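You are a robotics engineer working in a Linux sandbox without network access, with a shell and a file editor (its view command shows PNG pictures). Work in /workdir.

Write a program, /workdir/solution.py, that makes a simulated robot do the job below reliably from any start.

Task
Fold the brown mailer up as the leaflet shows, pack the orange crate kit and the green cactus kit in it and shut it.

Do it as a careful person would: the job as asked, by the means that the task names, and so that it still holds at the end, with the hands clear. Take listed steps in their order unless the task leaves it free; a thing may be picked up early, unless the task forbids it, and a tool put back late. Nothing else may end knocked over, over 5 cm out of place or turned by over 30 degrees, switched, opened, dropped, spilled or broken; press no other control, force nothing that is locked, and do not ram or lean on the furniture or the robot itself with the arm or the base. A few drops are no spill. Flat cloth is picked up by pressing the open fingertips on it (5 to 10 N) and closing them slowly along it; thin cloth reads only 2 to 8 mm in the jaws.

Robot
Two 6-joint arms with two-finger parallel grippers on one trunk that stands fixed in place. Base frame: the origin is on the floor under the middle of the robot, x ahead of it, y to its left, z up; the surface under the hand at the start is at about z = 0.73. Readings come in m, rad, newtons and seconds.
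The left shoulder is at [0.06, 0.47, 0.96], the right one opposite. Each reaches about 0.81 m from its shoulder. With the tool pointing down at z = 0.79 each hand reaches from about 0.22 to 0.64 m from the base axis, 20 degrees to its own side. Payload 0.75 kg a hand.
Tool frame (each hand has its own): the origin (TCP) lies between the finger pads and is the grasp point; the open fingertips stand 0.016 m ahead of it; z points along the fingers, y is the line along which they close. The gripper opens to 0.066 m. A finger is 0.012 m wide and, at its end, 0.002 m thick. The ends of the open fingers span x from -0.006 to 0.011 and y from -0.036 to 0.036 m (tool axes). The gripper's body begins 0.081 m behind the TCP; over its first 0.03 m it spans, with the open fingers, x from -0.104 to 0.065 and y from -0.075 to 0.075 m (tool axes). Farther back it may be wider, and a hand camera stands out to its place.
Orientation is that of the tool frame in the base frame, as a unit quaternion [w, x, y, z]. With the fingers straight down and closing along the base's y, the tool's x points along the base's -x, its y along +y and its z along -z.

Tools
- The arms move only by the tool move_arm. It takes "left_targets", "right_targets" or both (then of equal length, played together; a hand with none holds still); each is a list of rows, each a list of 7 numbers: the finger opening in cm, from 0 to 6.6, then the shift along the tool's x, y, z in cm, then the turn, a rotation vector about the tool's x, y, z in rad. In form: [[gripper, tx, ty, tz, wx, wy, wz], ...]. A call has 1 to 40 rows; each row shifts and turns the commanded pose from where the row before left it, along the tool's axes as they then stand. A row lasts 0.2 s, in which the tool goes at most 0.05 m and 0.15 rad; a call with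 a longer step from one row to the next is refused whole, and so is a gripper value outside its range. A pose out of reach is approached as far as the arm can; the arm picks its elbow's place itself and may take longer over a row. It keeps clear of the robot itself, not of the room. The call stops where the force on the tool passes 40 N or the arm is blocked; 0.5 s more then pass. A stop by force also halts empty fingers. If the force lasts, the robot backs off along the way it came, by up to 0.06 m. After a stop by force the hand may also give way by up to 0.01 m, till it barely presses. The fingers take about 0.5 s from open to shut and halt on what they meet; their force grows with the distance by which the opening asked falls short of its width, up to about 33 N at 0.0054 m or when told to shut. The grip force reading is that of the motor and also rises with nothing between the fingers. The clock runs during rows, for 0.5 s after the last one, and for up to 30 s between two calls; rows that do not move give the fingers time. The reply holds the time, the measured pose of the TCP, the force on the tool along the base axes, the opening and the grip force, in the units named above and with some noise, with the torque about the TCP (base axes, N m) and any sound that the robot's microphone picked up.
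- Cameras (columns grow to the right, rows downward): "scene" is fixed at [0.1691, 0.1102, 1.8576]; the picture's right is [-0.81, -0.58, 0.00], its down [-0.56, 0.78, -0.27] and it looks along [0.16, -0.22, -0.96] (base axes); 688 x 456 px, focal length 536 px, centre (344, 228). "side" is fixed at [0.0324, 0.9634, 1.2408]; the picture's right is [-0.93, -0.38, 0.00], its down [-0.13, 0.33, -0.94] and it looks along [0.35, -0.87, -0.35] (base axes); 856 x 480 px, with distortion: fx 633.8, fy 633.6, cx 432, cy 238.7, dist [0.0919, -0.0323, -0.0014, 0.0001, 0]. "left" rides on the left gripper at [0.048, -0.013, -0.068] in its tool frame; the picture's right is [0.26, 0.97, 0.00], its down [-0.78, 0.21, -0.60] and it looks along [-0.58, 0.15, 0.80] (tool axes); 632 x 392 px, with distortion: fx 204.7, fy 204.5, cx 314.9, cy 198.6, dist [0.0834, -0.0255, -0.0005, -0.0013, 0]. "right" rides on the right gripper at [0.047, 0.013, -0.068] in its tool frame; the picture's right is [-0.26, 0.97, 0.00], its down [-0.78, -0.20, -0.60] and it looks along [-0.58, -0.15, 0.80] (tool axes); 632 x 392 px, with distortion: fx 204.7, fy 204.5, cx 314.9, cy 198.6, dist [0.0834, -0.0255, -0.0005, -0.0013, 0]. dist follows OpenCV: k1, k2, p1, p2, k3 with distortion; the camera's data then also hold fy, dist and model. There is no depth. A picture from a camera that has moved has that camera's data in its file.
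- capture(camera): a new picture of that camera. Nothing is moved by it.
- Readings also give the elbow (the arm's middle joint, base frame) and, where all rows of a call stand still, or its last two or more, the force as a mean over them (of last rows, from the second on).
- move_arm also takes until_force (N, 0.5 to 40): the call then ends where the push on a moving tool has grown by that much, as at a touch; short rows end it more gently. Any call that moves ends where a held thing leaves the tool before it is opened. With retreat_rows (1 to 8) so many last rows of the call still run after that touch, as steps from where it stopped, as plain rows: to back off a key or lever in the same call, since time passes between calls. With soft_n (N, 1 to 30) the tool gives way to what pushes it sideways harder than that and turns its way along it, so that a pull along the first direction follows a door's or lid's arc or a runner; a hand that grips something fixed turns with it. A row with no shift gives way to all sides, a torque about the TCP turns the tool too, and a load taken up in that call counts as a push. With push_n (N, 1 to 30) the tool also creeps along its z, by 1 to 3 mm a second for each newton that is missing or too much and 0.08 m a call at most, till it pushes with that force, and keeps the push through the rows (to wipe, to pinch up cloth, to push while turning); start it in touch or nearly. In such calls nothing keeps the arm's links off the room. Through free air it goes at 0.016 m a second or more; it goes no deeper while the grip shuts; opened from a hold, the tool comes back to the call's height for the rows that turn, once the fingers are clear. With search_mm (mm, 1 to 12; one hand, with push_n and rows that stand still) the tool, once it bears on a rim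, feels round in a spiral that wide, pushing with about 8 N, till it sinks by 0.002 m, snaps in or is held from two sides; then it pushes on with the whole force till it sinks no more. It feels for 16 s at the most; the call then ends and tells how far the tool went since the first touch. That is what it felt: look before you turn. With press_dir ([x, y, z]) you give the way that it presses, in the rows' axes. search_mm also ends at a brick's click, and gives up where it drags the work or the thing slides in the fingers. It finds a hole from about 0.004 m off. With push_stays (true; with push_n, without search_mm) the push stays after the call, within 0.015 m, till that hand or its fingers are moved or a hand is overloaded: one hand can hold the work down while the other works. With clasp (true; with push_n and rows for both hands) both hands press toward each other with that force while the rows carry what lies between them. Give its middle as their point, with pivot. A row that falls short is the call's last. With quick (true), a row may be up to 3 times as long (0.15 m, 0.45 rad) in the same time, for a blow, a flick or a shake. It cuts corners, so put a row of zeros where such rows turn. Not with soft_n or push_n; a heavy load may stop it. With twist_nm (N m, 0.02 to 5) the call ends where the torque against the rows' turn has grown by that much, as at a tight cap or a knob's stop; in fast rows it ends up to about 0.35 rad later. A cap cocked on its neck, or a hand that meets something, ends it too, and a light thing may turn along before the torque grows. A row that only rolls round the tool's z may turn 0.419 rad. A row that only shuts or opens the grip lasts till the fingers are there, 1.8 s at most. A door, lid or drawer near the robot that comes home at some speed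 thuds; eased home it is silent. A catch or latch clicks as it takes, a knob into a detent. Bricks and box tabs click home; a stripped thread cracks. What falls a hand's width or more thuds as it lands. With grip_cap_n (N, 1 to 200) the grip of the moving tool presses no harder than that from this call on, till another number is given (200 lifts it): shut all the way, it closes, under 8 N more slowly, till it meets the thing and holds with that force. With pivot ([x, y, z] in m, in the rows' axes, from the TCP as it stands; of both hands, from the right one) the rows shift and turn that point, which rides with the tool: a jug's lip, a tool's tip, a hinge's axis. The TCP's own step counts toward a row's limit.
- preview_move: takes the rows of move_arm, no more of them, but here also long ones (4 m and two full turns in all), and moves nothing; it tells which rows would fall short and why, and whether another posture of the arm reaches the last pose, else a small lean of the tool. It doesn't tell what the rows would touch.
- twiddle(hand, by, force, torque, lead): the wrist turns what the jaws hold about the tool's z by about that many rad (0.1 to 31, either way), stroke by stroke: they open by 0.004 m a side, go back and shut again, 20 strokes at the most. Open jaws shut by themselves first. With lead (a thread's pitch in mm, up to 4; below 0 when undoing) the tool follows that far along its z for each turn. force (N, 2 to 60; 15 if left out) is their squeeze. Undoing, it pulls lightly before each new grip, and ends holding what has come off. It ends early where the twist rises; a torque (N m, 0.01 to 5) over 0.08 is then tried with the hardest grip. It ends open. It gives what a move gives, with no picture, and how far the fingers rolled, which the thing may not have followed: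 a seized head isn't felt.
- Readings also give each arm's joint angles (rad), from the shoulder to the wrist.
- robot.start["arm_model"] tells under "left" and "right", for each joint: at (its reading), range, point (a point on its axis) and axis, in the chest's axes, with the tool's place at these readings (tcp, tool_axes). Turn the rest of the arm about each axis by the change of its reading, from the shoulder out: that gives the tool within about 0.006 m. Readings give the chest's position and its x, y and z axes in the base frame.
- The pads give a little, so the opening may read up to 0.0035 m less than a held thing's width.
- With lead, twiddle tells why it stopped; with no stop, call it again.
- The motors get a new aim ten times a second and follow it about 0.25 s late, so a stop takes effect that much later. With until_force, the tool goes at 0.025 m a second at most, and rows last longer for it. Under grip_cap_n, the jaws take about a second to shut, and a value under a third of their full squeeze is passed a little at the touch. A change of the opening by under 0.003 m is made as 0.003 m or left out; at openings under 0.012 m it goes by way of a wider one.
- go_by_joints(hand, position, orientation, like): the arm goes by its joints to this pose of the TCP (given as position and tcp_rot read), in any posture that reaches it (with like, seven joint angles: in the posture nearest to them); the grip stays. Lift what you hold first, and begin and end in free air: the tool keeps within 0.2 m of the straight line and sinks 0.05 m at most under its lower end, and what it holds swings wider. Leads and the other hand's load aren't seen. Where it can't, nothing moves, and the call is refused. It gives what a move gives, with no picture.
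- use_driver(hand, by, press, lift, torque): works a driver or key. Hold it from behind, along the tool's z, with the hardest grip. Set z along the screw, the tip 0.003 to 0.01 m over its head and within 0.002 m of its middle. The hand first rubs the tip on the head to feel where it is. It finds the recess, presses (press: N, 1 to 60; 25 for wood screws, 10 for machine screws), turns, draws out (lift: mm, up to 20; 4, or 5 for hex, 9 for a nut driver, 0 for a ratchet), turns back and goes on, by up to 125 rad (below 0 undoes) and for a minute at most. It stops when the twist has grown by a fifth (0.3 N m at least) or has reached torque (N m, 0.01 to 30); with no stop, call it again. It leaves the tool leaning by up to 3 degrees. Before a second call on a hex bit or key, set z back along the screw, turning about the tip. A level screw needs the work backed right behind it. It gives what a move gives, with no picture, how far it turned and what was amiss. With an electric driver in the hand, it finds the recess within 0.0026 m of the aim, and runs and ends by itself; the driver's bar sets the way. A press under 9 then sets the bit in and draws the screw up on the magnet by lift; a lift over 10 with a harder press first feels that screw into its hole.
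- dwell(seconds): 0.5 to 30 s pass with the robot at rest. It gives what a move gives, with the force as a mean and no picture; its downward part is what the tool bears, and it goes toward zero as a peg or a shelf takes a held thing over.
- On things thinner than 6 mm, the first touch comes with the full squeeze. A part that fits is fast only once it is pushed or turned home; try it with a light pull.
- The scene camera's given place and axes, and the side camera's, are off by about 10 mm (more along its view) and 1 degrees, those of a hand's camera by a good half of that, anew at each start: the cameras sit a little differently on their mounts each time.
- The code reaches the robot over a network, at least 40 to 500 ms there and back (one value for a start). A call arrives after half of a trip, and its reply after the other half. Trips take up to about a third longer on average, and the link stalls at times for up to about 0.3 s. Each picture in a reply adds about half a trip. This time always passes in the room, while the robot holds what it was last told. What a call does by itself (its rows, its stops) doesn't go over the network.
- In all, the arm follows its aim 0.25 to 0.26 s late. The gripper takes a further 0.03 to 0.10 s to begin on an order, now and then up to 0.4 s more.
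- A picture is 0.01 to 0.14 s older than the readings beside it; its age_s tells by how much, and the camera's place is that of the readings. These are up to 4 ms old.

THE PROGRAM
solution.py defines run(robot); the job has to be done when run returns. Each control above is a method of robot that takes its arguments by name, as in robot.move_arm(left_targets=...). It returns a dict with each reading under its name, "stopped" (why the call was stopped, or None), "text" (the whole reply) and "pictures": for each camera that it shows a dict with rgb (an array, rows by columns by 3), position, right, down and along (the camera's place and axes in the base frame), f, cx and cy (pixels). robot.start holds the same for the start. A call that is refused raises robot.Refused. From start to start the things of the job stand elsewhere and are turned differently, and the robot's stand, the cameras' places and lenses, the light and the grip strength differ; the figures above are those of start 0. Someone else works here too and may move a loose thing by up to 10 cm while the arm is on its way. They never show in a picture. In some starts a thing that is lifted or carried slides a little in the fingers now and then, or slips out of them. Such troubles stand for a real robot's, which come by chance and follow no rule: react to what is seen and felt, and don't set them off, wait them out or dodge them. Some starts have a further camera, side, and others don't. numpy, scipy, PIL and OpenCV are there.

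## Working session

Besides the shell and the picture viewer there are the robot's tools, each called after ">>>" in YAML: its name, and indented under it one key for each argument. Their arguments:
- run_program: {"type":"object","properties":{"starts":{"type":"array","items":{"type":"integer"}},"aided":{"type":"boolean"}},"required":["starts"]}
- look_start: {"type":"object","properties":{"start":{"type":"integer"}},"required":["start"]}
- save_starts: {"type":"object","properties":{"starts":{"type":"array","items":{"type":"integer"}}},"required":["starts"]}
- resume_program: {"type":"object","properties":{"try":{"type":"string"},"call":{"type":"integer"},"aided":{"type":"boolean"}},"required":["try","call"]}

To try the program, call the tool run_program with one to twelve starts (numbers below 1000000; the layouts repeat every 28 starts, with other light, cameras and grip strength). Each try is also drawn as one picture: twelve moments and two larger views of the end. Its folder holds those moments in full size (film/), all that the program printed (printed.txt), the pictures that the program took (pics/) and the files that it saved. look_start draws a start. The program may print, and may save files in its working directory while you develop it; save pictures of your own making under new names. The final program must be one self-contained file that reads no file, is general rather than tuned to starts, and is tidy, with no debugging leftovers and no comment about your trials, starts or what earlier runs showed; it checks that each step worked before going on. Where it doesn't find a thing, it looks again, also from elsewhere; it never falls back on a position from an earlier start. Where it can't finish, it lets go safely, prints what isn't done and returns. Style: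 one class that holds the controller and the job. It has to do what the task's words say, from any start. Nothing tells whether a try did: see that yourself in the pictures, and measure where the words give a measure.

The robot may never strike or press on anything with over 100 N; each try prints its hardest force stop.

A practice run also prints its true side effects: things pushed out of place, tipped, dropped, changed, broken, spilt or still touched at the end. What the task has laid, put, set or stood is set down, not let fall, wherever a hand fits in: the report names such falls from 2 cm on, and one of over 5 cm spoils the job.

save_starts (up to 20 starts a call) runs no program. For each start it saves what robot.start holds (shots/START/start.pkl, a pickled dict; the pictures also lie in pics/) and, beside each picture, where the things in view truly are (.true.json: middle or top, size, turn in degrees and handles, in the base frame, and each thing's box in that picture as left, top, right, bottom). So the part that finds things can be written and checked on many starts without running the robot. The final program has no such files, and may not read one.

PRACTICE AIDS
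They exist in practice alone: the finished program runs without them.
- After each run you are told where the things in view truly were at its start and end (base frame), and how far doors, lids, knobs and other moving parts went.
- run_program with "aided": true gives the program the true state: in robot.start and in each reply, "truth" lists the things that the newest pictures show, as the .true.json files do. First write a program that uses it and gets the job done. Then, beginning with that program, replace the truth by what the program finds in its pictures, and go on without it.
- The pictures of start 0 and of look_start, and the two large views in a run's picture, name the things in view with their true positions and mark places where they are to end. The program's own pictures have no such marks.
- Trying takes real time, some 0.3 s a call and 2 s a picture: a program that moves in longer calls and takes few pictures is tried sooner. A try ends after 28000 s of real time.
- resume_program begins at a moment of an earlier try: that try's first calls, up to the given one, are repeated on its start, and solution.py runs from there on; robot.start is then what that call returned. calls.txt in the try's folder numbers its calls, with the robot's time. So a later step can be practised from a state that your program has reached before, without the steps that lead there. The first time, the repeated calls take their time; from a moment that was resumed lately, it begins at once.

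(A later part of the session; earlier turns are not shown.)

```bash
cd /workdir/dev; cat exp1.py exp2.py exp5.py exp6.py exp7.py
```

```text
from core import *
VIEWS=[((120,0,170),180,90,45),((150,40,60),180,90,0),((130,90,70),180,85,-55),((110,30,75),205,58,50),((140,30,60),180,85,130),((120,30,85),95,62,40)]
def calibrate(d):
    sc=d.capture('scene'); s,*g=d.find_blank(sc,True); d.state[-3:]=g; d.doubt(.03,5); d.measure_flat(sc)
    pics=[]
    for v in VIEWS:
        d.fly(gap=OPEN,**{h:d.spot(h,*v) for h in HANDS}); d.move(rest=1,**{h:d.goal[h][0] for h in HANDS})
        for h in HANDS: pics.append(d.capture(h))
    for rnd in range(2):
        d.spread=np.diag(SPREAD**2); d.doubt(.03,5)
        for h in HANDS: d.measure_fingers([p for p in pics if p['camera']==h])
        d.measure_flat(sc); L=[]
        for i,p in enumerate(pics):
            g=d.find_blank(p,False)[1:] if i<2 and rnd==0 else None
            L.append(d.measure_flat(p,g))
        d.p('calib',np.array(L)*100,d.state[-3:]*1000)
def relook(d,h):
    d.doubt(.003,1.5); l=d.measure_flat(d.capture(h)); d.p('relook',f'{l:.2f}',d.state[-3:]*[1000,1000,57.3]); d.q()
def start(d,x=.345):
    d.fly(left=d.spot('left',(100,0,100)),right=d.spot('right',(170,0,100)))
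    d.hold('left',d.spot('left',(40,0,3),185,65,80)); d.q('held')
    d.drag('left',np.r_[x-d.state[-3],0,0]); d.q('dragged')
def steps(d,keys,n,speed=.07,tag=''):
    for i in range(0,len(keys),n): d.move(speed=speed,right=keys[i:i+n]); d.q(tag+' '+d.err('right'))
def front(d):
    start(d,.395); d.lift('left',by=25)
    d.hold('left',d.spot('left',(55,45,3),195,50,10))
    d.fly(gap=OPEN,right=d.spot('right',(45,-80,70),90,79,-90)); relook(d,'right')
    key=d.swinger('right',(45,-56.5),270,-90)
    d.pry('right','left',key,63.5,85); d.q('released'); d.pic('side')
    d.move(speed=.1,right=[key(80,45),key(78,12,gap=.05),key(52,20,gap=.05)]); d.q('under')
    steps(d,[key(52,a,gap=.04) for a in range(30,171,10)],3); d.pic('side')
    d.move(speed=.1,right=[key(52,a,gap=.04) for a in range(160,59,-20)]); d.q('back'); d.pic('side')
def scoop(d,upto=150):
    T=[(0,(95,183),42,180),(10,(85,175),36,182),(20,(72,165),26,190),(35,(60,150),16,200),(60,(55,135),10,205),(90,(50,120),12,203),(120,(50,113),22,195),(150,(50,110),34,190)]
    keys=[d.spot('right',(150,183,4),180,42,0)]
    for a in range(0,upto+1,10):
        x,y,el,az=[np.interp(a,[t[0] for t in T],v) for v in np.array([(*t[1],t[2],t[3]) for t in T]).T]
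        p=folded('back',(x,y,-3),{'back':a}); p[2]=max(p[2],4); keys.append(d.spot('right',p,az,el,0))
    return keys
def back(d):
    start(d); d.lift('left',by=25)
    d.hold('left',d.spot('left',(40,165,3),140,52,50))
    d.fly(gap=OPEN,right=d.spot('right',(135,120,70),180,79,90)); relook(d,'right')
    d.pry('right','left',d.swinger('right',(76.5,183),0,90),55.5,80); d.q('released'); d.lift('left',by=30)
    keys=scoop(d)
    d.fly(gap=0,right=shifted(keys[0],mm(0,-10,50)),left=d.spot('left',(75,-42,33),190,43,0))
    d.hold('left',d.spot('left',(75,-42,3),190,43,0)); d.fly(right=keys[0]); d.mark('scoop')
    steps(d,keys[1:7],2); d.pic('side'); steps(d,keys[7:],2);d.pic('side')
    d.move(speed=.1,right=keys[::-1][1:10]); d.q('back'); d.pic('side')
def side(d):
    start(d); d.lift('left',by=25)
    d.hold('left',d.spot('left',(40,0,3),185,55,85))
    d.fly(gap=OPEN,right=d.spot('right',(190,-20,70),180,79,90)); relook(d,'right')
    key=d.swinger('right',(154.5,0),0,90)
    d.pry('right','left',key,65,75); d.q('released'); d.pic('side')
    d.move(speed=.1,right=[key(80,45),key(78,5),key(52,12)]); d.q('under')
    steps(d,[key(52,a,gap=.045) for a in range(20,171,15)],2); d.pic('side')
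    d.move(speed=.1,right=[key(52,a,gap=.045) for a in range(150,29,-20)]); d.q('back'); d.pic('side')
from core import *
from exp1 import calibrate,relook,VIEWS
def start(d,x=.34,y=-.03):
    d.fly(left=d.spot('left',(100,0,100)),right=d.spot('right',(170,0,100)))
    d.hold('left',d.spot('left',(30,45,3),185,65,80)); d.q('held')
    d.drag('left',np.r_[x-d.state[-3],y-d.state[-2],0]); d.q('dragged'); d.lift('left',by=25)
def steps(d,keys,n,speed=.07,tag='',hand='right',**k):
    for i in range(0,len(keys),n): d.move(speed=speed,**{hand:keys[i:i+n]},**k); d.q(tag+' '+d.err(hand)+f" g{d.readings[hand+'_finger_gap']*1000:.1f}")
def pinch_wing(d,lean,y=180):
    key=d.swinger('right','wing',y+3,90); pitch0=d.fold.get('back',0)+d.fold.get('lid',0)
    def wk(back,pitch,gap=0,depth=22):
        return d.spot('right',d.on('right','wing',(76.5+depth,y,1.5),{'back':back,'lid':pitch-back,'wing':90}),90,90-(pitch-pitch0)-lean,0),gap
    d.move(speed=.15,right=[key(75,45,15),key(72,8),key(45,15)]); d.q('under')
    d.fold['right wing']=90; b=d.fold.get('back',0)
    d.move(speed=.08,right=[key(45,a,gap=g) for a,g in((35,.06),(55,.05),(70,.04))]+[wk(b,pitch0,.02,30),wk(b,pitch0,.012),wk(b,pitch0,0)],rest=4)
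    d.q(f"pinched g{d.readings['right_finger_gap']*1000:.1f} f{d.readings['right_grasp_force']}")
    return wk
def lift_lid(d,top=70):
    d.hold('left',d.spot('left',(40,170,3),150,55,60))
    d.fly(gap=OPEN,right=d.spot('right',(135,120,70),180,79,90)); relook(d,'right'); d.sync(True)
    d.pry('right','left',d.swinger('right','wing',183,90),55.5,80); d.q('released'); d.fold['right wing']=36
    wk=pinch_wing(d,6)
    d.lift('left',by=30); d.hold('left',d.spot('left',(45,5,3),190,50,10))
    steps(d,[wk(a,a*.9) for a in np.linspace(0,top,8)[1:]],4); steps(d,[wk(a,a*.95) for a in np.linspace(top,30,5)[1:]],4)
    d.move(right=wk(30,29,.03),rest=2); d.q('opened'); d.fold.update({'back':30,'right wing':45})
    d.move(right=[wk(30,29,.05,75)]); d.q('left it'); d.pic('right')
    d.drag('left',np.r_[.392-d.state[-3],-.015,0]); d.q('dragged'); d.sync(); d.lift('left',by=25); d.mark('lid')
def pry_front(d):
    d.fly(gap=OPEN,right=[d.spot('right',(130,20,150),180,85,45),d.spot('right',(130,-60,100),90,79,-90)],left=d.spot('left',(50,0,70),200,60,100))
    d.hold('left',d.spot('left',(-20,11,3),205,59,205))
    d.fly(gap=OPEN,right=d.spot('right',(55,-90,60),90,79,-90)); d.sync(); d.pic('right')
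    d.pry('right','left',d.swinger('right','front',42,-90),63.5,80); d.q('released'); d.fold['front']=36; d.pic('right'); d.mark('pried')
def front(d,holder,top=170):
    d.lift('left',by=40); d.sync(); d.hold('left',d.spot('left',*holder))
    key=d.swinger('right','front',55,-90)
    if d.fold['back']>50: d.fly(gap=OPEN,right=[d.spot('right',(130,-30,150),180,85,45),d.spot('right',(100,-80,100),90,79,-90)])
    d.move(speed=.1,right=[key(80,45),key(76,12),key(52,20)]); d.q('under'); d.fold['front']=0
    steps(d,[key(52,a,gap=.025 if a>50 else .04) for a in range(30,top+1,10)],3); d.dwell(2); d.q('top')
    d.move(speed=.1,right=[key(54,a,gap=.03) for a in range(top-10,69,-20)]+[key(80,70)]); d.q('back'); d.fold['front']=80
    d.fly(right=d.spot('right',(130,-70,130),90,79,-90)); d.pic('right'); d.pic('scene'); d.q(); d.mark('front')
def back(d,top=165,pitch=80):
    d.fly(gap=OPEN,right=d.spot('right',(160,-30,150),180,85,45))
    d.lift('left',by=75); d.sync(); d.fly(left=[d.spot('left',(62,-20,80),105,85,86),d.spot('left',(62,-22,30),105,85,86)]); d.hold('left',d.spot('left',(62,-27,3),105,65,86))
    d.fly(gap=OPEN,right=d.spot('right',(125,100,150),180,85,90)); d.pic('right'); d.readfold('back','lid'); d.q()
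    wk=pinch_wing(d,9,172); b=d.fold['back']
    steps(d,[wk(a,np.interp(a,[b,80,top],[b,65,pitch])) for a in np.linspace(b,top,13)[1:]],3); d.dwell(2); d.q('top'); d.pic('scene')
    steps(d,[wk(a,np.interp(a,[82,top],[50,pitch])) for a in np.linspace(top,82,8)[1:]],4)
    d.move(right=wk(82,50,.03),rest=2); d.q('opened')
    d.fold.update({'back':80,'lid':-35,'right wing':45})
    d.move(right=[wk(82,50,.05,75)]); d.q('left it'); d.pic('scene'); d.pic('right'); d.mark('back')
def A(d): start(d); lift_lid(d); pry_front(d); front(d,((48,23,3),226,61,192)); back(d)
def B(d): start(d); lift_lid(d); pry_front(d); back(d); front(d,((68,32,3),161,58,100))
from core import *
from exp1 import calibrate,relook,VIEWS
from exp2 import steps,pinch_wing
from exp3 import PUSH
P=dict(wall=25,ear=4,inner=12,outer=12,grip=15,eartop=152,s=38)
def start(d,x=.338,y=-.045):
    d.fly(left=d.spot('left',(100,0,100)),right=d.spot('right',(170,0,100)))
    d.hold('left',d.spot('left',(20,45,3),185,68,80)); d.q('held')
    d.drag('left',np.r_[x-d.state[-3],y-d.state[-2],0]); d.q('dragged'); d.lift('left',by=25)
def lift_lid(d,top=98):
    d.hold('left',d.spot('left',(40,170,3),150,57,60))
    d.fly(gap=OPEN,right=d.spot('right',(135,120,70),180,79,90)); relook(d,'right'); d.sync(True)
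    d.pry('right','left',d.swinger('right','wing',183,90),55.5,80); d.q('released'); d.fold['right wing']=36
    wk=pinch_wing(d,6)
    d.lift('left',by=30); d.hold('left',d.spot('left',(55,-20,3),175,58,0))
    def at(a):
        p=d.on('right','wing',(76.5+22,180,1.5),{'back':a,'wing':90}); return d.spot('right',p,90,84-.62*a,0),0
    steps(d,[at(a) for a in np.linspace(0,top,11)[1:]],10); d.dwell(4); steps(d,[at(a) for a in np.linspace(top,45,6)[1:]],5)
    d.move(right=(at(45)[0],.03),rest=2); d.fold.update({'back':42,'right wing':52})
    d.move(right=[(at(45)[0]@pose(mm(0,0,-60)),.05)]); d.q('left it'); d.pic('right'); d.sync()
    d.drag('left',np.r_[.378-d.state[-3],-.05-d.state[-2],0]); d.q('dragged'); d.sync(); d.lift('left',by=40); d.mark('lid')
def lever(d,h,name,place,roll,reach,top=38,grip=15,down=26):
    _,point,axis,_=PANELS[own('right',name)]; out=np.array([-axis[1],axis[0],0])
    az=np.degrees(np.arctan2(-out[1],-out[0]))
    key=lambda r,z,sl:d.swinger(h,name,place,roll,sl)(r,0,z)[0]
    F=[0,0,-down]; G=lambda:f"g{d.readings[h+'_finger_gap']*1000:.1f} f{d.readings[h+'_grasp_force']} "+d.err(h)
    d.fly(gap=OPEN,**{h:key(reach+9,20,81)}); d.move(speed=.04,**{h:[key(reach+9,-1.5,81),key(reach-9,-1.5,81)]}); d.q('edge '+G())
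    pad=d.tip(h); across=pad[:3,1]*np.sign(pad[:3,1]@d.toward(h,out)); o=pad[:3,3]+across*.033; o[2]=TABLE
    def at(a):
        R=d.spot(h,(0,0,0),az,87.4+a,roll)[:3,:3]; ac=R[:,1]*np.sign(R[:,1]@d.toward(h,out))
        return pose(o-ac*.033 if a<0 else o-d.toward(h,out)*.0655+[0,0,.003]+ac*.0325,R)
    d.move(**{h:[(at(-5),OPEN,np.multiply(F,.5)),(at(-2),OPEN,F),(at(0),OPEN,F)]}); d.q('down '+G())
    d.move(rest=2,grip=9,**{h:(at(0),.054,F)}); d.q("squeezed "+G())
    d.move(rest=1,grip=grip,**{h:(at(1.5),.054,F)}); d.q("1.5 "+G())
    for A in((4,7),(10,14),(20,26),(32,top)):
        d.move(**{h:[(at(a),.054,F) for a in A]}); d.q(f"a{A[-1]} "+G())
    d.dwell(4); d.move(**{h:[(at(a),.054,F) for a in (30,22)]}); d.move(grip=200,rest=2,**{h:[(at(20),OPEN,F)]}); d.q('opened')
    d.move(speed=.1,**{h:[at(20),shifted(at(8),d.toward(h,out*.008)+[0,0,.03])]}); d.q('left it')
def lever_front(d):
    d.fly(gap=OPEN,left=d.spot('left',(170,-20,110),180,80,0),right=[d.spot('right',(130,0,130),180,85,0),d.spot('right',(60,-80,80),90,85,-90)])
    d.sync(); d.pic('right'); lever(d,'right','front',45,-90,63.5,grip=P['grip']); d.fold['front']=20; d.fly(right=d.spot('right',(110,-70,100),90,85,-90)); d.pic('right'); d.mark('pried')
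def back(d,top=150):
    d.sync(); d.readfold('back'); b=d.fold['back']
    def at(a,x=48,off=3):
        r,az,sl,roll=[np.interp(a,PUSH[:,0],c) for c in PUSH.T[1:]]
        push=np.interp(a,[b,90,115,130],[0,2,2.5,5])
        return d.spot('right',d.on('right','back',(x,56.5+r,-off),{'back':a,'lid':0}),az,sl,roll),0,push*d.toward('right',turn(0,a)[:,2])
    d.fly(gap=0,right=[d.spot('right',(150,0,120),190,60,60),d.spot('right',(170,80,110),190,30,40),at(b-10,160)[0]])
    d.fly(gap=0,left=d.spot('left',(30,-35,80),90,65,-90)); d.hold('left',d.spot('left',(0,-30,3),90,58,-90),18); d.pic('left'); d.pic('right')
    d.move(speed=.1,right=[at(b-10)[0]]); d.q('in'); d.fold.update(back=0)
    steps(d,[at(a) for a in np.linspace(b,top,13)],13); d.dwell(P['wall']); d.q('top '+d.err('left'))
    steps(d,[at(a)[0] for a in np.linspace(top,72,8)[1:]],8,speed=.1); d.move(right=at(72,160)[0])
    d.fold.update({'back':88,'lid':-15}); d.q('out'); d.pic('left'); d.pic('right'); d.lift('left',by=70); d.mark('back')
def sweeper(d,h,name,place,roll,reach,depth=12):
    def at(a,gap=OPEN,slope=79,off=0,depth=depth):
        key=d.swinger(h,name,place,roll,slope)
        if a>=slope: return key(reach-depth,a-np.degrees(off/(reach-depth)),gap=gap)
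        T,g,f=key(reach,a,gap=gap); ac=T[:3,1]*np.sign(T[2,1]); T=shifted(T,T[:3,2]*depth/1000-ac*off/1000)
        low=TABLE+.001-(T[:3,3]-ac*gap/2)[2]
        return shifted(T,[0,0,max(low,0)]),g,f
    return at
def front(d,top=146):
    d.sync(); d.readfold('back','lid','front'); f=d.fold['front']
    d.fly(left=d.spot('left',(55,-95,80),90,79,-90),right=[d.spot('right',(180,40,110),190,40,50),d.spot('right',(100,20,90),180,55,80)])
    d.hold('right',d.spot('right',(70,22,3),178,56,83))
    at=sweeper(d,'left','front',55,-90,63.5)
    d.move(speed=.1,left=[at(f,off=9,depth=-25),at(f,off=9)]); d.q('under'); d.fold['front']=0
    steps(d,[at(a,gap=np.interp(a,[40,90],[OPEN,.025])) for a in np.linspace(f,top,16)],4,hand='left'); d.dwell(P['wall']); d.q('top')
    d.move(speed=.1,left=[at(a,.025) for a in np.linspace(top,75,6)[1:]]+[at(75,.025,depth=-25)]); d.q('back'); d.fold['front']=88
    d.fly(left=d.spot('left',(130,-70,130),90,79,-90)); d.lift('right',by=75); d.pic('left'); d.pic('right'); d.pic('scene'); d.q(); d.mark('front')
def ear(d,h,name,holder):
    o=HANDS[h=='left']; s=1 if name=='back ear' else -1; d.sync(); top=P['eartop']
    az1,sl1,roll=(125,67,0) if s>0 else (215,57,120)
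    def at(a,z=0,r=42):
        az=np.interp(a,[90,165],[180,az1]); sl=np.interp(a,[30,90,165],[60,66,sl1])
        return shifted(d.spot(h,d.on(h,name,(85+r,s*73,-3),{name:a,'back':90,'front':90}),az,sl,roll+az-180),mm(0,0,z))
    d.fly(gap=0,**{h:[d.spot(h,(150,0,100),180,65,roll)],o:d.spot(o,(holder[0]+20,holder[1],100),*holder[2:])})
    d.hold(o,d.spot(o,(*holder[:2],3),*holder[2:]))
    d.fly(**{h:[shifted(at(-32,45,50),d.toward(h,mm(30,0,0))),at(-32,0,50)]}); d.fold[own(h,name)]=-90
    steps(d,[at(a) for a in np.linspace(-15,top,12)],6,hand=h); d.dwell(P['ear']); d.q('top')
    d.move(speed=.1,**{h:[at(a) for a in np.linspace(top,72,6)[1:]]}); d.fold[own(h,name)]=88
    d.fly(**{h:shifted(at(72,80),d.toward(h,mm(30,0,0)))}); d.q('done'); d.pic(h); d.lift(o,by=80); d.pic(o)
def ears(d):
    ear(d,'right','back ear',(58,-10,180,60,180)); ear(d,'right','front ear',(58,-10,180,60,180)); d.mark('ears1')
    ear(d,'left','back ear',(38,-14,180,72,180)); ear(d,'left','front ear',(38,-14,180,72,180)); d.pic('scene'); d.mark('ears')
def side(d,h,holder=(34,-10,180,79,180)):
    o=HANDS[h=='left']; d.sync()
    d.fly(gap=OPEN,**{h:d.spot(h,(190,0,110),180,79,90),o:d.spot(o,(holder[0]+5,holder[1],100),*holder[2:])})
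    d.hold(o,d.spot(o,(*holder[:2],3),*holder[2:])); d.pic(h)
    d.pry(h,o,d.swinger(h,'inner',0,90),62,66,10); d.q('released')
    at0=sweeper(d,h,'inner',0,90,62,14); at=lambda a,**k:at0(a,np.interp(a,[40,100,150],[OPEN,.034,.024]),np.interp(a,[90,150],[79,65]),**k)
    d.move(speed=.1,**{h:[at(25,off=10,depth=-10),at(25,off=10)]})
< truncated lines 204-251 >
...     return pose(o-ac*.033 if a<0 else o-O*.0655+[0,0,.003]+ac*gap/2,R)
    d.move(**{h:[(at(-5),OPEN,np.multiply(F,.5)),(at(-2),OPEN,F),(at(0),OPEN,F)]})
    for top in tops:
        d.move(grip=9,**{h:(at(0),.044,F)}); d.q("squeezed "+G()); g=d.readings[h+'_finger_gap']
        d.move(grip=grip,spin=.5,rest=2,**{h:[(at(a,g),.044,F) for a in np.linspace(1.5,top,7)]}); d.q(f"a{top} "+G())
        d.move(spin=.6,**{h:[(at(top-14,g),.044,F),(at(top-20),OPEN,F),(at(0),OPEN,F)]}); d.q('opened '+G())
    d.move(grip=200,speed=.1,**{h:[at(0),shifted(at(0),O*.008+[0,0,.05])]}); d.q('left it')
def lever_front(d):
    d.fly(gap=OPEN,left=d.spot('left',(170,-20,110),180,80,0),right=[d.spot('right',(130,0,130),180,85,0),d.spot('right',(60,-80,80),90,85,-90)])
    d.sync(); d.pic('right'); lever(d,'right','front',45,-90,63.5); d.fold['front']=28; d.fly(right=d.spot('right',(110,-70,100),90,85,-90)); d.pic('right'); need(d,'front',12); d.mark('pried')
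def back(d,top=165):
    d.sync(); d.readfold('back'); b=d.fold['back']
    def at(a,x=48,off=3):
        r,az,sl,roll=[np.interp(a,PUSH[:,0],c) for c in PUSH.T[1:]]
        push=np.interp(a,[b,90,115,130],[0,2,2.5,5])
        return d.spot('right',d.on('right','back',(x,56.5+r,-off),{'back':a,'lid':0}),az,sl,roll),0,push*d.toward('right',turn(0,a)[:,2])
    d.fly(gap=0,right=[d.spot('right',(150,0,120),190,60,60),d.spot('right',(170,80,110),190,30,40),at(b-10,160)[0]])
    d.fly(gap=0,left=d.spot('left',(30,-35,80),90,65,-90)); d.hold('left',d.spot('left',(0,-40,3),90,56,-90),20); d.pic('left'); d.pic('right')
    d.move(speed=.1,right=[at(b-10)[0]]); d.fold.update(back=0)
    steps(d,[at(a) for a in np.linspace(b,top,14)],14); d.dwell(8); d.q('top '+d.err('left'))
    steps(d,[at(a)[0] for a in np.linspace(top,66,8)[1:]],8,speed=.1); d.move(right=at(66,160)[0])
    d.fold.update({'back':77,'lid':-10}); d.q('out'); d.pic('left'); d.pic('right'); d.lift('left',by=70); need(d,'back',70); d.mark('back')
def front(d,top=155):
    d.sync(); d.readfold('back','lid','front'); f=d.fold['front']
    d.fly(left=d.spot('left',(55,-95,80),90,79,-90),right=[d.spot('right',(180,40,110),190,40,50),d.spot('right',(100,20,90),180,55,80)])
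    d.hold('right',d.spot('right',(70,24,3),178,56,83),22)
    at=sweeper(d,'left','front',55,-90,63.5,14)
    d.move(speed=.1,left=[at(f,off=9,depth=-25),at(f,off=9)]); d.fold['front']=0
    def push(a):
        T,g,_=at(a,gap=np.interp(a,[40,90],[OPEN,.025])); return T,g,d.toward('left',np.interp(a,[f,35,90,150],[0,3,3,3])*turn(0,-a)[:,2]+[0,np.interp(a,[f,35,70],[1.5,2,0]),0])
    steps(d,[push(a) for a in np.linspace(f,top,16)],4,hand='left'); d.dwell(8); d.q('top')
    d.move(speed=.1,left=[at(a,.025) for a in np.linspace(top,68,6)[1:]]+[at(68,.025,depth=-25)]); d.fold['front']=77
    d.fly(left=d.spot('left',(130,-70,130),90,79,-90)); d.lift('right',by=75); d.pic('left'); d.pic('right'); d.pic('scene'); d.q(); need(d,'front',65); d.mark('front')
def ear(d,h,name):
    s=1 if name=='back ear' else -1; d.sync(); top=P['eartop']
    def at(a,r=40,out=0,z=0):
        p=d.on(h,name,(85+r,s*(56.5+36),-3),{name:a})
        return shifted(d.spot(h,p,180+s*np.interp(a,[0,90,150],[8,-5,-8]),26,25),d.toward(h,mm(out,0,z)))
    d.fly(gap=0,**{h:[at(-28,38,55,25),at(-28,38)]}); d.fold[own(h,name)]=-90
    steps(d,[at(a) for a in np.linspace(-10,top,12)],6,hand=h); d.dwell(2); d.q('top')
    d.move(speed=.12,**{h:[at(a) for a in np.linspace(top,72,5)[1:]]+[at(72,40,70,25)]}); d.fold[own(h,name)]=88; d.q('done'); d.pic(h); need(d,own(h,name),70)
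def ears(d,h,holder):
    o=HANDS[h=='left']; d.sync(); d.readfold('back','lid','front')
    d.fly(**{h:[d.spot(h,(160,0,110),180,60,60),d.spot(h,(190,30,75),180,26,25)],o:d.spot(o,(holder[0]+20,holder[1],100),*holder[2:])})
    hold2(d,o,d.spot(o,(*holder[:2],3),*holder[2:])); d.pic(h); d.pic(o)
    ear(d,h,'back ear'); ear(d,h,'front ear'); d.lift(o,by=85); d.pic(o); d.pic('scene'); d.mark(h+'ears')
def side(d,h,holder=(36,-8,180,76,180)):
    o=HANDS[h=='left']; d.sync()
    d.fly(gap=OPEN,**{h:d.spot(h,(190,0,110),180,79,90),o:d.spot(o,(holder[0]+5,holder[1],100),*holder[2:])})
    hold2(d,o,d.spot(o,(*holder[:2],3),*holder[2:])); d.pic(h)
    d.pry(h,o,d.swinger(h,'inner',0,90),62,78,10); d.q('released'); need(d,own(h,'inner'),18)
    at0=sweeper(d,h,'inner',0,90,62,14); at=lambda a,**k:at0(a,np.interp(a,[40,100,150],[OPEN,.034,.024]),np.interp(a,[90,150],[79,65]),**k)
    d.move(speed=.1,**{h:[at(25,off=10,depth=-10),at(25,off=10)]})
    steps(d,[at(a) for a in np.linspace(28,160,14)],14,hand=h); d.dwell(2); d.q('top')
    d.move(speed=.12,**{h:[at(a) for a in (130,110,90,75)]}); d.fly(gap=OPEN,**{h:d.spot(h,(150,0,78),180,79,90)}); d.q('L'); d.fold[own(h,'inner')]=88; d.pic(h)
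    at=swing(d,h,o,'outer',0,90,71.5,92,[(35,71.5,79,66),(65,60,79,66),(88,60,65,66)],n=16); d.dwell(4); d.q('top'); d.pic(h)
    d.move(speed=.12,**{h:[at(a,0) for a in (70,55,42)]})
    d.fly(**{h:[d.spot(h,(140,0,115),180,70,90)]}); d.q('clear'); d.fold[own(h,'outer')]=50; d.pic(h); need(d,own(h,'outer'),40); d.mark(h+'L')
def roll(d,h):
    s=P['s']; d.sync()
    def tips(a,rel,u):
        e=lambda t:np.array([np.cos(rad(t)),np.sin(rad(t))]); c=np.array([88,1.5])
        return c+u*e(a)+1.5*e(a-90),c+70*e(a)+s*e(a+rel)+1.5*e(a+rel-90)
    def at(a,rel,u): return jaws(d,h,*tips(a,rel,u))
    T,g=jaws(d,h,(131,35),(102,76)); d.fly(gap=g,**{h:[d.spot(h,(175,0,110),180,45,90),T@pose(mm(0,0,-40))]})
    d.fold[own(h,'outer')]=0
    steps(d,[(T,g),jaws(d,h,(112,47),(80,76)),jaws(d,h,(89.5,48),(52,74)),at(90,105,46),at(90,120,42),at(90,135,38),at(90,150,34),at(90,162,32),jaws(d,h,(89.5,31),(79,31))],1,hand=h,tag='roll',rest=1); d.pic(h)
    T=jaws(d,h,(89.5,31),(80.5,31))[0]
    d.move(rest=3,**{h:(T,.0)}); d.q(f"squeezed {d.readings[h+'_finger_gap']} "+d.err(h)); d.mark(h+'squeezed')
    for f in (10,20): d.move(rest=2,**{h:(T,0,[0,0,-f])}); d.q(f'down {f} '+d.err(h))
    d.pic(h); d.pic(HANDS[h=='left'])
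def B(d): lever_front(d); back(d); front(d); ears(d,'right',(55,-10,180,62,180)); side(d,'right'); roll(d,'right')
def repush(d,top=97):
    d.sync(); d.readfold('back','front'); b=d.fold['back']
    def at(a,x=55,off=3):
        r,az,sl,roll=[np.interp(a,PUSH[:,0],c) for c in PUSH.T[1:]]
        return d.spot('right',d.on('right','back',(x,56.5+58,-off),{'back':a,'lid':0}),az,max(sl,22),roll)
    d.fly(gap=0,right=[d.spot('right',(180,30,115),190,50,60),d.spot('right',(180,100,80),190,26,30),at(b-18,160)])
    d.move(speed=.1,right=[at(b-18)])
    steps(d,[at(a) for a in np.linspace(b,top,5)],5); d.dwell(3); d.q('top')
    steps(d,[at(a) for a in (85,70,60)]+[at(60,170)],8,speed=.1)
    def ft(a,x=55): return d.spot('right',d.on('right','front',(x,-56.5-52,-3),{'front':a}),165,45,90)
    d.fly(right=[d.spot('right',(180,30,115),185,45,60),d.spot('right',(150,-95,110),170,45,90),ft(50)])
    steps(d,[ft(a) for a in np.linspace(65,top,5)],5); d.dwell(3); d.q('top')
    steps(d,[ft(a) for a in (85,70,55)]+[d.spot('right',(150,-95,110),170,45,90)],8,speed=.1); d.readfold('back','front'); d.mark('repushed')
def deep(d,h,y=-12):
    G=lambda:f"g{d.readings[h+'_finger_gap']*1000:.1f} f{d.readings[h+'_grasp_force']} "+d.err(h)
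    J=lambda g,z:(d.spot(h,(89.5-g/2,y,z),180,90,90)@pose(rotation=turn(1,-15)),g/1000)
    d.move(speed=.05,**{h:[J(30,45),J(36,30),J(36,14)]}); d.q('deep '+G())
    d.move(speed=.05,rest=2,**{h:[J(g,14) for g in (30,24,18)]}); d.q('18 '+G())
    d.move(speed=.05,rest=4,**{h:[J(12,14),(J(10,14)[0],0)]}); d.q('shut '+G())
    d.dwell(3); d.q('dwelt '+G()); d.mark(h+'deep')
    for f in (10,20): d.move(rest=2,**{h:(J(10,14)[0],0,[0,0,-f])}); d.q(f'down {f} '+G())
    d.pic(h); d.move(**{h:J(10,14)[0]})
    d.move(speed=.05,rest=3,**{h:[J(g,14) for g in (16,22,30)]}); d.q('opened '+G()); d.pic(h)
def dragtest(d,h,y=-12):
    G=lambda:f"g{d.readings[h+'_finger_gap']*1000:.1f} f{d.readings[h+'_grasp_force']} "+d.err(h)
    J=lambda g,z,sl=90:(d.spot(h,(89.5-g/2,y,z),180,sl,90)@pose(rotation=turn(1,-15)),g/1000)
    for N in (9,13):
        d.move(speed=.08,grip=200,**{h:[J(22,14),J(22,30)]}); d.move(rest=2,**{h:(J(10,30)[0],0)}); d.q('shut '+G())
        d.move(rest=1,grip=N,**{h:(J(10,30)[0],0)}); d.q(f'cap{N} '+G())
        for f in (12,20,26,32):
            ok=d.move(rest=2,**{h:(J(10,30)[0],0,[0,0,-f])}); d.q(f'down {f} '+G())
            if not ok or 'click' in d.heard: break
        d.dwell(3); d.q('dwelt '+G()); d.move(**{h:(J(10,20)[0],0)})
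        if 'click' in d.heard: break
    d.move(speed=.05,grip=200,rest=3,**{h:[J(g,14) for g in (16,22,30)]}); d.q('opened '+G()); d.pic(h)
def square(d,h,top=98,f=5):
    d.sync(); d.readfold('back','front')
    def at(a,x=55,off=3,push=0):
        return d.spot(h,d.on(h,'back',(x,56.5+56,-off),{'back':a,'lid':0}),203,28,24),0,d.toward(h,[0,-push,0])
    d.fly(gap=0,**{h:[d.spot(h,(150,30,115),190,55,70),d.spot(h,(180,110,80),195,26,30),at(62,160)[0]]})
    d.move(speed=.1,**{h:[at(62)]})
    steps(d,[at(78),at(86,push=f/2),at(90,push=f),at(90,push=f*1.5)],1,hand=h,rest=1)
    d.move(speed=.03,**{h:[at(90),at(72)]}); d.move(speed=.15,**{h:[at(60),at(60,170)]}); d.q('left back')
    def ft(a,x=55,push=0): return d.spot(h,d.on(h,'front',(x,-56.5-52,-3),{'front':a}),165,55,90),0,d.toward(h,[0,push,0])
    d.fly(**{h:[d.spot(h,(180,30,115),185,45,60),d.spot(h,(150,-95,110),170,45,90),ft(60)[0]]})
    steps(d,[ft(80),ft(86,push=f/2),ft(90,push=f),ft(90,push=f*1.5)],1,hand=h,rest=1)
    d.move(speed=.03,**{h:[ft(90),ft(72)]}); d.move(speed=.15,**{h:[ft(60),d.spot(h,(150,-95,110),170,45,90)]}); d.q('left front'); d.mark('squared')
def test31(d,h='right',y=-12):
    G=lambda:f"g{d.readings[h+'_finger_gap']*1000:.1f} f{d.readings[h+'_grasp_force']} "+d.err(h)
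    J=lambda g,z,sl=90:(d.spot(h,(89.5-g/2,y,z),180,sl,90)@pose(rotation=turn(1,-15)),g/1000)
    d.move(speed=.08,**{h:[J(22,14),J(22,28)]}); d.move(rest=2,**{h:(J(10,28)[0],0)}); d.move(rest=1,grip=12,**{h:(J(10,28)[0],0,[0,0,-15])}); d.q('shut '+G())
    d.lift('left',by=85); square(d,'left')
    for f in (20,26,32,38):
        ok=d.move(rest=2,**{h:(J(10,28)[0],0,[0,0,-f])}); d.q(f'down {f} '+G())
        if not ok or 'click' in d.heard: break
    d.dwell(3); d.q('dwelt '+G()); d.move(**{h:(J(10,20)[0],0)})
    d.move(speed=.05,grip=200,rest=3,**{h:[J(g,14) for g in (16,22,30)]}); d.q('opened '+G()); d.pic(h)
from exp6 import *
import exp6
from exp4 import both
def top(d,h,N=7,holder=(36,-8,180,76,180)):
    o=HANDS[h=='left']; d.sync()
    d.fly(gap=OPEN,**{h:d.spot(h,(190,0,110),180,79,90),o:d.spot(o,(holder[0]+5,holder[1],100),*holder[2:])})
    hold2(d,o,d.spot(o,(*holder[:2],3),*holder[2:]))
    key=d.swinger(h,'top',0,90); r=69
    d.fly(gap=OPEN,**{h:key(r+6,0,25)[0]})
    d.move(speed=.04,**{h:[key(r+6,0,-2.5),key(r+1,0,-2.5)]})
    both(d,h,o,[key(r,0,-2,p) for p in np.linspace(0,N,4)[1:]],3,'press')
    both(d,h,o,[key(r,a,0,N) for a in np.linspace(5,62,10)],5,'pry')
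    d.move(**{h:[key(r,62),key(r+10,55,4),key(r+16,30,4)],o:(*d.goal[o][:2],[0,0,-18])}); d.q('released'); need(d,own(h,'top'),10)
    d.fold[own(h,'top')]=0
    at0=sweeper(d,h,'top',0,90,69,14); at=lambda a,**k:at0(a,np.interp(a,[40,100,150],[OPEN,.034,.024]),np.interp(a,[90,150],[79,65]),**k)
    d.move(speed=.1,**{h:[at(18,off=10,depth=-10),at(18,off=10)]})
    steps(d,[(*at(a)[:2],d.toward(h,np.interp(a,[20,30,60,100],[1,3,3,0])*(turn(1,-a)@[-1,0,.3]))) for a in np.linspace(24,168,16)],3,hand=h); d.dwell(2); d.q('top')
    d.move(speed=.12,**{h:[at(a) for a in (130,110)]}); d.move(speed=.02,**{h:[at(a) for a in (90,75)]}); d.fly(gap=OPEN,**{h:d.spot(h,(150,0,85),180,79,90)}); d.q('L'); d.fold[own(h,'top')]=88; d.pic(h); d.mark(h+'top')
def repush(d,top=99):
    d.sync(); d.readfold('back','front'); b=d.fold['back']
    def at(a,x=55,off=3): return d.spot('right',d.on('right','back',(x,56.5+58,-off),{'back':a,'lid':0}),203,24,24)
    d.fly(gap=0,right=[d.spot('right',(180,30,115),190,50,60),d.spot('right',(180,100,80),190,26,30),at(b-18,160)])
    d.move(speed=.1,right=[at(b-18)])
    steps(d,[at(a) for a in np.linspace(b,top,5)]+[(at(top),0,d.toward('right',[0,-3,0]))],6); d.dwell(6); d.q('top')
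    d.move(right=at(top)); steps(d,[at(a) for a in (85,72)],8,speed=.006); steps(d,[at(60),at(60,170)],8,speed=.1)
    def ft(a,x=55): return d.spot('right',d.on('right','front',(x,-56.5-52,-3),{'front':a}),165,45,90)
    d.fly(right=[d.spot('right',(180,30,115),185,45,60),d.spot('right',(150,-95,110),170,45,90),ft(50)])
    steps(d,[ft(a) for a in np.linspace(65,top,5)]+[(ft(top),0,d.toward('right',[0,2,0]))],6); d.dwell(6); d.q('top')
    d.move(right=ft(top)); steps(d,[ft(a) for a in (85,72)],8,speed=.006); steps(d,[ft(55),d.spot('right',(150,-95,110),170,45,90)],8,speed=.1); d.readfold('back','front'); d.mark('repushed')
def e2(a): return np.array([np.cos(rad(a)),np.sin(rad(a))])
def chain(phi,t,i,s):
    return np.array([88,1.5])+63*e2(phi)+7*e2(phi+t)+s*e2(phi+t+i)+1.5*e2(phi+t+i-90)
def Akey(d,h,phi,t,i,s,slope,gap,y=-10):
    th=phi+t+i; face=slope+23
    A=chain(phi,t,i,s) if th>=face else chain(phi,t,i,62)-(62-s)*e2(face)
    A=A+2*e2(slope-90)*(th<190); A[1]=max(A[1],5)
    m=A+gap/2*e2(slope-90)
    return d.spot(h,(m[0],y,m[1]),180,slope,90)@pose(rotation=turn(1,np.interp(slope,[55,75],[0,-15]))),gap/1000
def natural(d,h,holder=(25,-8,180,72,180),re=False):
    o=HANDS[h=='left']; d.sync()
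    d.fly(gap=OPEN,**{h:d.spot(h,(190,0,110),180,79,90),o:d.spot(o,(holder[0]+5,holder[1],100),*holder[2:])})
    hold2(d,o,d.spot(o,(*holder[:2],3),*holder[2:]))
    if re: repush(d); d.fly(gap=OPEN,**{h:d.spot(h,(190,0,110),180,79,90)})
    d.pry(h,o,d.swinger(h,'inner',0,90),62,62,10); d.q('released'); need(d,own(h,'inner'),12); d.mark(h+'pried')
    roll(d,h)
def roll(d,h):
    K=lambda *a:Akey(d,h,*a); G=lambda:f"g{d.readings[h+'_finger_gap']*1000:.1f} f{d.readings[h+'_grasp_force']} "+d.err(h)
    T=K(0,0,20,38,48,0)[0]
    d.fly(gap=0,**{h:[shifted(T,d.toward(h,mm(25,0,25))),shifted(T,d.toward(h,mm(15,0,0)))]}); d.fold[own(h,'inner')]=0
    steps(d,[K(0,3,30,38,48,0),K(5,6,42,38,50,0),K(15,8,45,38,55,0),K(30,8,45,38,60,0),K(50,8,45,38,70,0),K(70,8,45,38,80,0),K(85,8,45,38,88,0),K(92,12,50,38,90,0)],2,hand=h,tag='up',speed=.1)
    steps(d,[K(91,22,52,39,90,62),K(91,22,52,39,70,60),K(91,40,55,41,70,58),K(90,60,55,43,72,54),K(90,75,62,45,78,42),K(90,80,75,46,85,29),K(90,80,88,47,90,19),K(90,85,92,48,90,12)],1,hand=h,tag='roll',rest=1)
    J=lambda g,z:(d.spot(h,(89.5-g/2,-10,z),180,90,90)@pose(rotation=turn(1,-15)),g/1000)
    d.move(rest=3,**{h:(J(10,17)[0],0)}); d.q('shut '+G()); d.mark(h+'shut')
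    if 'click' not in d.heard:
        d.move(rest=1,grip=11,**{h:(J(10,17)[0],0)})
        for f in (20,32): d.move(rest=2,**{h:(J(10,17)[0],0,[0,0,-f])}); d.q(f'down {f} '+G())
        d.move(**{h:(J(10,14)[0],0)})
    d.move(speed=.05,grip=200,rest=3,**{h:[J(g,14) for g in (16,22,30)]}); d.q('opened '+G()); d.pic(h); d.mark(h+'opened')
```

```bash
cd /workdir/dev; sed -n 1,40p exp6.py | cut -c1-260; cat exp11.py | head -14 | cut -c1-260; cat exp13.py | head -8 | cut -c1-260; grep -n "def G\|def braced" -A3 exp8.py | cut -c1-260; sed -n 1,30p exp9.py | grep -n "def ear2" -A12 | cut -c1-260
```

```text
from core import *
from exp1 import calibrate,relook,VIEWS
from exp2 import steps,pinch_wing
from exp3 import PUSH
from exp4 import swing
from exp5 import start,lift_lid,sweeper,jaws
import exp5
P=dict(eartop=158,s=38,down=19)
def need(d,name,least):
    d.readfold(name)
    if not hasattr(d,'snaps') and d.fold.get(name,0)<least: d.p('FAILED',name,d.fold.get(name)); raise RuntimeError(name)
def hold2(d,h,frame,gap=.04,force=18):
    d.fly(gap=gap,**{h:shifted(frame,mm(0,0,25))}); d.move(speed=.06,**{h:[frame,(frame,gap,[0,0,-force])]})
def lever(d,h,name,place,roll,reach,tops=(26,36,36),grip=15,down=19):
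    _,point,axis,_=PANELS[own('right',name)]; out=np.array([-axis[1],axis[0],0]); O=d.toward(h,out)
    az=np.degrees(np.arctan2(-out[1],-out[0]))
    key=lambda r,z,sl:d.swinger(h,name,place,roll,sl)(r,0,z)[0]
    F=[0,0,-down]; G=lambda:f"g{d.readings[h+'_finger_gap']*1000:.1f} f{d.readings[h+'_grasp_force']} "+d.err(h)
    d.fly(gap=OPEN,**{h:key(reach+9,20,81)}); d.move(speed=.04,**{h:[key(reach+9,-1.5,81),key(reach-9,-1.5,81)]}); d.q('edge '+G())
    pad=d.tip(h); o=pad[:3,3]+pad[:3,1]*np.sign(pad[:3,1]@O)*.033; o[2]=TABLE
    def at(a,gap=.065):
        R=d.spot(h,(0,0,0),az,87.4+a,roll)[:3,:3]; ac=R[:,1]*np.sign(R[:,1]@O)
        return pose(o-ac*.033 if a<0 else o-O*.0655+[0,0,.003]+ac*gap/2,R)
    d.move(**{h:[(at(-5),OPEN,np.multiply(F,.5)),(at(-2),OPEN,F),(at(0),OPEN,F)]})
    for top in tops:
        d.move(grip=9,**{h:(at(0),.044,F)}); d.q("squeezed "+G()); g=d.readings[h+'_finger_gap']
        d.move(grip=grip,spin=.5,rest=2,**{h:[(at(a,g),.044,F) for a in np.linspace(1.5,top,7)]}); d.q(f"a{top} "+G())
        d.move(spin=.6,**{h:[(at(top-14,g),.044,F),(at(top-20),OPEN,F),(at(0),OPEN,F)]}); d.q('opened '+G())
    d.move(grip=200,speed=.1,**{h:[at(0),shifted(at(0),O*.008+[0,0,.05])]}); d.q('left it')
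def lever_front(d):
    d.fly(gap=OPEN,left=d.spot('left',(170,-20,110),180,80,0),right=[d.spot('right',(130,0,130),180,85,0),d.spot('right',(60,-80,80),90,85,-90)])
    d.sync(); d.pic('right'); lever(d,'right','front',45,-90,63.5); d.fold['front']=28; d.fly(right=d.spot('right',(110,-70,100),90,85,-90)); d.pic('right'); need(d,'front',12); d.mark('pried')
def back(d,top=165):
    d.sync(); d.readfold('back'); b=d.fold['back']
    def at(a,x=48,off=3):
        r,az,sl,roll=[np.interp(a,PUSH[:,0],c) for c in PUSH.T[1:]]
        push=np.interp(a,[b,90,115,130],[0,2,2.5,5])
        return d.spot('right',d.on('right','back',(x,56.5+r,-off),{'back':a,'lid':0}),az,sl,roll),0,push*d.toward('right',turn(0,a)[:,2])
    d.fly(gap=0,right=[d.spot('right',(150,0,120),190,60,60),d.spot('right',(170,80,110),190,30,40),at(b-10,160)[0]])
    d.fly(gap=0,left=d.spot('left',(30,-35,80),90,65,-90)); d.hold('left',d.spot('left',(0,-40,3),90,56,-90),20); d.pic('left'); d.pic('right')
from exp10 import *
def grab2(d,h,F=12,sl=29,az=173):
    d.sync(); d.readfold('back','front',own(h,'back ear'),own(h,'front ear'))
    S={'back':1,'front':-1}
    def edge(w,L,ch={}): return d.on(h,w+' ear',(85+L,S[w]*(56.5+np.interp(L,[28,53],[58.5,44.5])),1.5),ch)
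    Ls=np.linspace(10,53,44); span=[edge('back',L)[1]-edge('front',L)[1] for L in Ls]; L=Ls[np.abs(np.subtract(span,71)).argmin()]
    d.p('grab',L,edge('back',L),edge('front',L))
    def at(w,z=0,less=0):
        a,b=[edge(n,L,{n:d.fold[n]*(1-w)+91*w,n+' ear':d.fold[own(h,n+' ear')]*(1-w)+85*w}) for n in S]
        return d.spot(h,(a+b)/2+[-23,0,z],az,sl,0),min(OPEN,(a[1]-b[1]-5-less)/1000)
    d.lift(h,by=95); d.fly(gap=OPEN,**{h:[d.spot(h,(60,0,110),180,50,90),at(0,35)[0],at(0,12)[0]]}); d.pic(h)
    K=[(*at(0),[0,0,-4])]+[(*at(w),[0,0,-7]) for w in(.3,.6,1)]+[(*at(1,less=5),[0,0,-F])]
    d.move(speed=.04,**{h:at(0)}); d.fold.update(back=90,front=90)
    steps(d,K,1,hand=h,tag='grab',speed=.04,rest=2); d.pic(h); d.mark(h+'grab')
from exp12 import *
def edgekey(d,h,phi,t,i,H=0,dz=0,out=0,slope=80,y=0):
    p=d.on(h,'inner',np.array([220,y,0]),{'outer':phi,'top':t,'inner':i})
    T=d.spot(h,p+[out,0,dz],180,slope,90); ac=T[:3,1]*np.sign(T[2,1])
    return shifted(T,ac*OPEN/2),OPEN,d.toward(h,[-H,0,0])
def crack(d,h,holder=(10,-8,180,70,180),H=3.5):
    o=HANDS[h=='left']; d.sync(); k=lambda *a,**kw:edgekey(d,h,*a,**kw)
    d.fly(gap=OPEN,**{h:d.spot(h,(190,0,110),180,80,90),o:d.spot(o,(holder[0]+5,holder[1],100),*holder[2:])})
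2:def G(d,h): return f"g{d.readings[h+'_finger_gap']*1000:.1f} f{d.readings[h+'_grasp_force']} "
3-def stand(d,h,holder=(2,-8,180,64,180),top=100):
4-    o=HANDS[h=='left']; d.sync()
5-    d.fly(gap=OPEN,**{h:d.spot(h,(190,0,110),180,79,90),o:d.spot(o,(holder[0]+5,holder[1],100),*holder[2:])})
--
19:def braced(d,h,keys,n,tag,**k):
20-    o=HANDS[h=='left']; T,g,F=d.goal[o]; F=F*[0,0,1]
21-    for j in range(0,len(keys),n):
22-        rows=d.sampled(h,keys[j:j+n],.08,.6)
2:def ear2(d,h,name,top=140):
3-    s=1 if name=='back ear' else -1; d.sync(); wall=name.split()[0]; d.readfold(wall); b=d.fold[wall]
4-    def at(a,r=40,out=0,z=0):
5-        p=d.on(h,name,(85+r,s*(56.5+36),-3),{name:a,wall:np.interp(a,[0,40],[b,85])})
6-        return shifted(d.spot(h,p,180+s*np.interp(a,[0,90,150],[8,-5,-8]),31,25),d.toward(h,mm(out,0,z)))
7-    d.fly(gap=0,**{h:[at(-28,38,55,25),at(-28,38)]}); d.fold[own(h,name)]=-90
8-    steps(d,[at(a) for a in np.linspace(-10,top,12)],6,hand=h)
9-    d.move(speed=.06,**{h:[at(a) for a in np.linspace(top,60,5)[1:]]}); d.move(**{h:at(60,40,70,25)}); d.fold[own(h,name)]=75; d.q('done'); need(d,own(h,name),50)
10-def ears2(d,h,holder=(5,-10,180,72,180)):
11-    o=HANDS[h=='left']; d.sync(); d.readfold('back','lid','front')
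12-    d.fly(**{h:[d.spot(h,(160,0,110),180,60,60),d.spot(h,(190,30,85),180,31,25)],o:d.spot(o,(holder[0]+20,holder[1],120),*holder[2:])})
13-    hold2(d,o,d.spot(o,(*holder[:2],3),*holder[2:]))
14-    ear2(d,h,'back ear'); ear2(d,h,'front ear'); d.lift(o,by=95); d.pic(h); d.pic(o); d.mark(h+'ears')
```

```bash
cd /workdir; dev/L 49 | sed -E 's/ (tf|low|llw|lid|lbe|lfe)=[-0-9]+//g' | cut -c1-190
```

```text
159 296s pinched g1.8 f33.1 l e[-0.2 2.4 -2.] F[-0.1 1.2 3.4] | 0.409 -0.04 -98.0 0 bw=63 fw=74 riw=5 row=7 rwt=69
160 299s pulled l e[2.8 -4.4 2.7] F[6.1 -8.8 -0.4] | 0.409 -0.04 -97.0 1 bw=92 fw=74 riw=5 row=2 rwt=69
162 302s left l e[-0.3 -1.2 -2.3] F[-8.5 9.7 2.1] | 0.408 -0.044 -98.0 0 bw=77 fw=74 riw=5 row=5 rwt=69
166 307s pinched g1.8 f33.0 l e[2.4 -7.6 0.1] F[-3.3 8.9 2.7] | 0.407 -0.043 -98.0 0 bw=75 fw=74 rbe=82 riw=5 row=5 rwt=69
167 310s pulled l e[-0.3 -2.7 -0.] F[-6.1 6.9 7.9] | 0.408 -0.045 -98.0 0 bw=74 fw=92 rfe=80 riw=5 row=1 rwt=69
169 312s left l e[-0.5 2.5 -0.4] F[2.8 -3.5 -4.3] | 0.405 -0.043 -100.0 0 bw=74 fw=85 rbe=82 riw=5 row=5 rwt=69
173 325s held | 0.405 -0.044 -100.0 0 bw=73 fw=85 rbe=82 rfe=80 riw=5 row=5 rwt=69
CHECKPOINT walls call 173 clock 325.1
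176 329s up r e[1.4 -0.3 0.8] F[-0.6 -2.9 -6.3] g56.8 | 0.405 -0.044 -100.0 0 bw=73 fw=85 rbe=84 rfe=81 riw=9 rlw=51 row=15 rwt=120
177 330s up r e[1.5 -1.2 1.3] F[-0.5 -4.1 -6.1] g57.1 | 0.405 -0.044 -100.0 0 bw=73 fw=83 rbe=83 rfe=82 riw=7 rlw=51 row=54 rwt=86
178 332s up r e[0.2 0.7 2.6] F[-5. -7.2 3.9] g57.0 | 0.405 -0.044 -100.0 0 bw=73 fw=82 rbe=87 rfe=88 riw=5 rlw=51 row=82 rwt=72
179 332s up r e[0.2 0.6 2.1] F[-6.2 -8.6 3.2] g57.0 | 0.405 -0.044 -100.0 0 bw=73 fw=82 rbe=102 rfe=92 riw=5 rlw=51 row=91 rwt=67
CHECKPOINT rightup call 179 clock 332.4
180 334s in r e[1.9 0.4 2.3] F[-5.6 -7.5 5.7] g54.0 | 0.405 -0.044 -100.0 0 bw=73 fw=82 rbe=104 rfe=98 riw=24 rlw=51 row=91 rwt=65
181 335s in r e[2.4 0.7 3.9] F[-3.8 -6.7 6.9] g51.0 | 0.405 -0.044 -100.0 0 bw=73 fw=82 rbe=104 rfe=107 riw=48 rlw=51 row=92 rwt=57
182 336s in r e[3.4 0.7 4.4] F[-6.4 -12.8 10.6] g42.8 | 0.405 -0.044 -100.0 0 bw=73 fw=82 rbe=98 rfe=103 riw=81 rlw=51 row=92 rwt=48
183 338s in r e[2.9 2.3 7.2] F[-7.8 -10.9 13.7] g35.1 | 0.405 -0.044 -100.0 0 bw=73 fw=82 rbe=92 rfe=90 riw=103 rlw=51 row=90 rwt=39
184 339s in r e[3.3 3.9 11.3] F[-9. -10.7 18.9] g29.0 | 0.405 -0.044 -100.0 0 bw=73 fw=82 rbe=89 rfe=89 riw=112 rlw=51 row=90 rwt=39
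185 341s in r e[3.9 6.5 13.4] F[-7.7 -8.1 20.1] g26.6 | 0.405 -0.043 -100.0 0 bw=74 fw=82 rbe=89 rfe=90 riw=114 rlw=51 row=90 rwt=40
CHECKPOINT rightin call 185 clock 341.1
186 344s shut g32.8 f7.2 | 0.405 -0.044 -100.0 0 bw=75 fw=82 rbe=89 rfe=89 riw=107 rlw=51 row=89 rwt=40
187 345s down g32.1 f5.0 | 0.405 -0.044 -100.0 0 bw=75 fw=82 rbe=89 rfe=89 riw=108 rlw=51 row=89 rwt=41
CHECKPOINT rightshut call 187 clock 345.1
```

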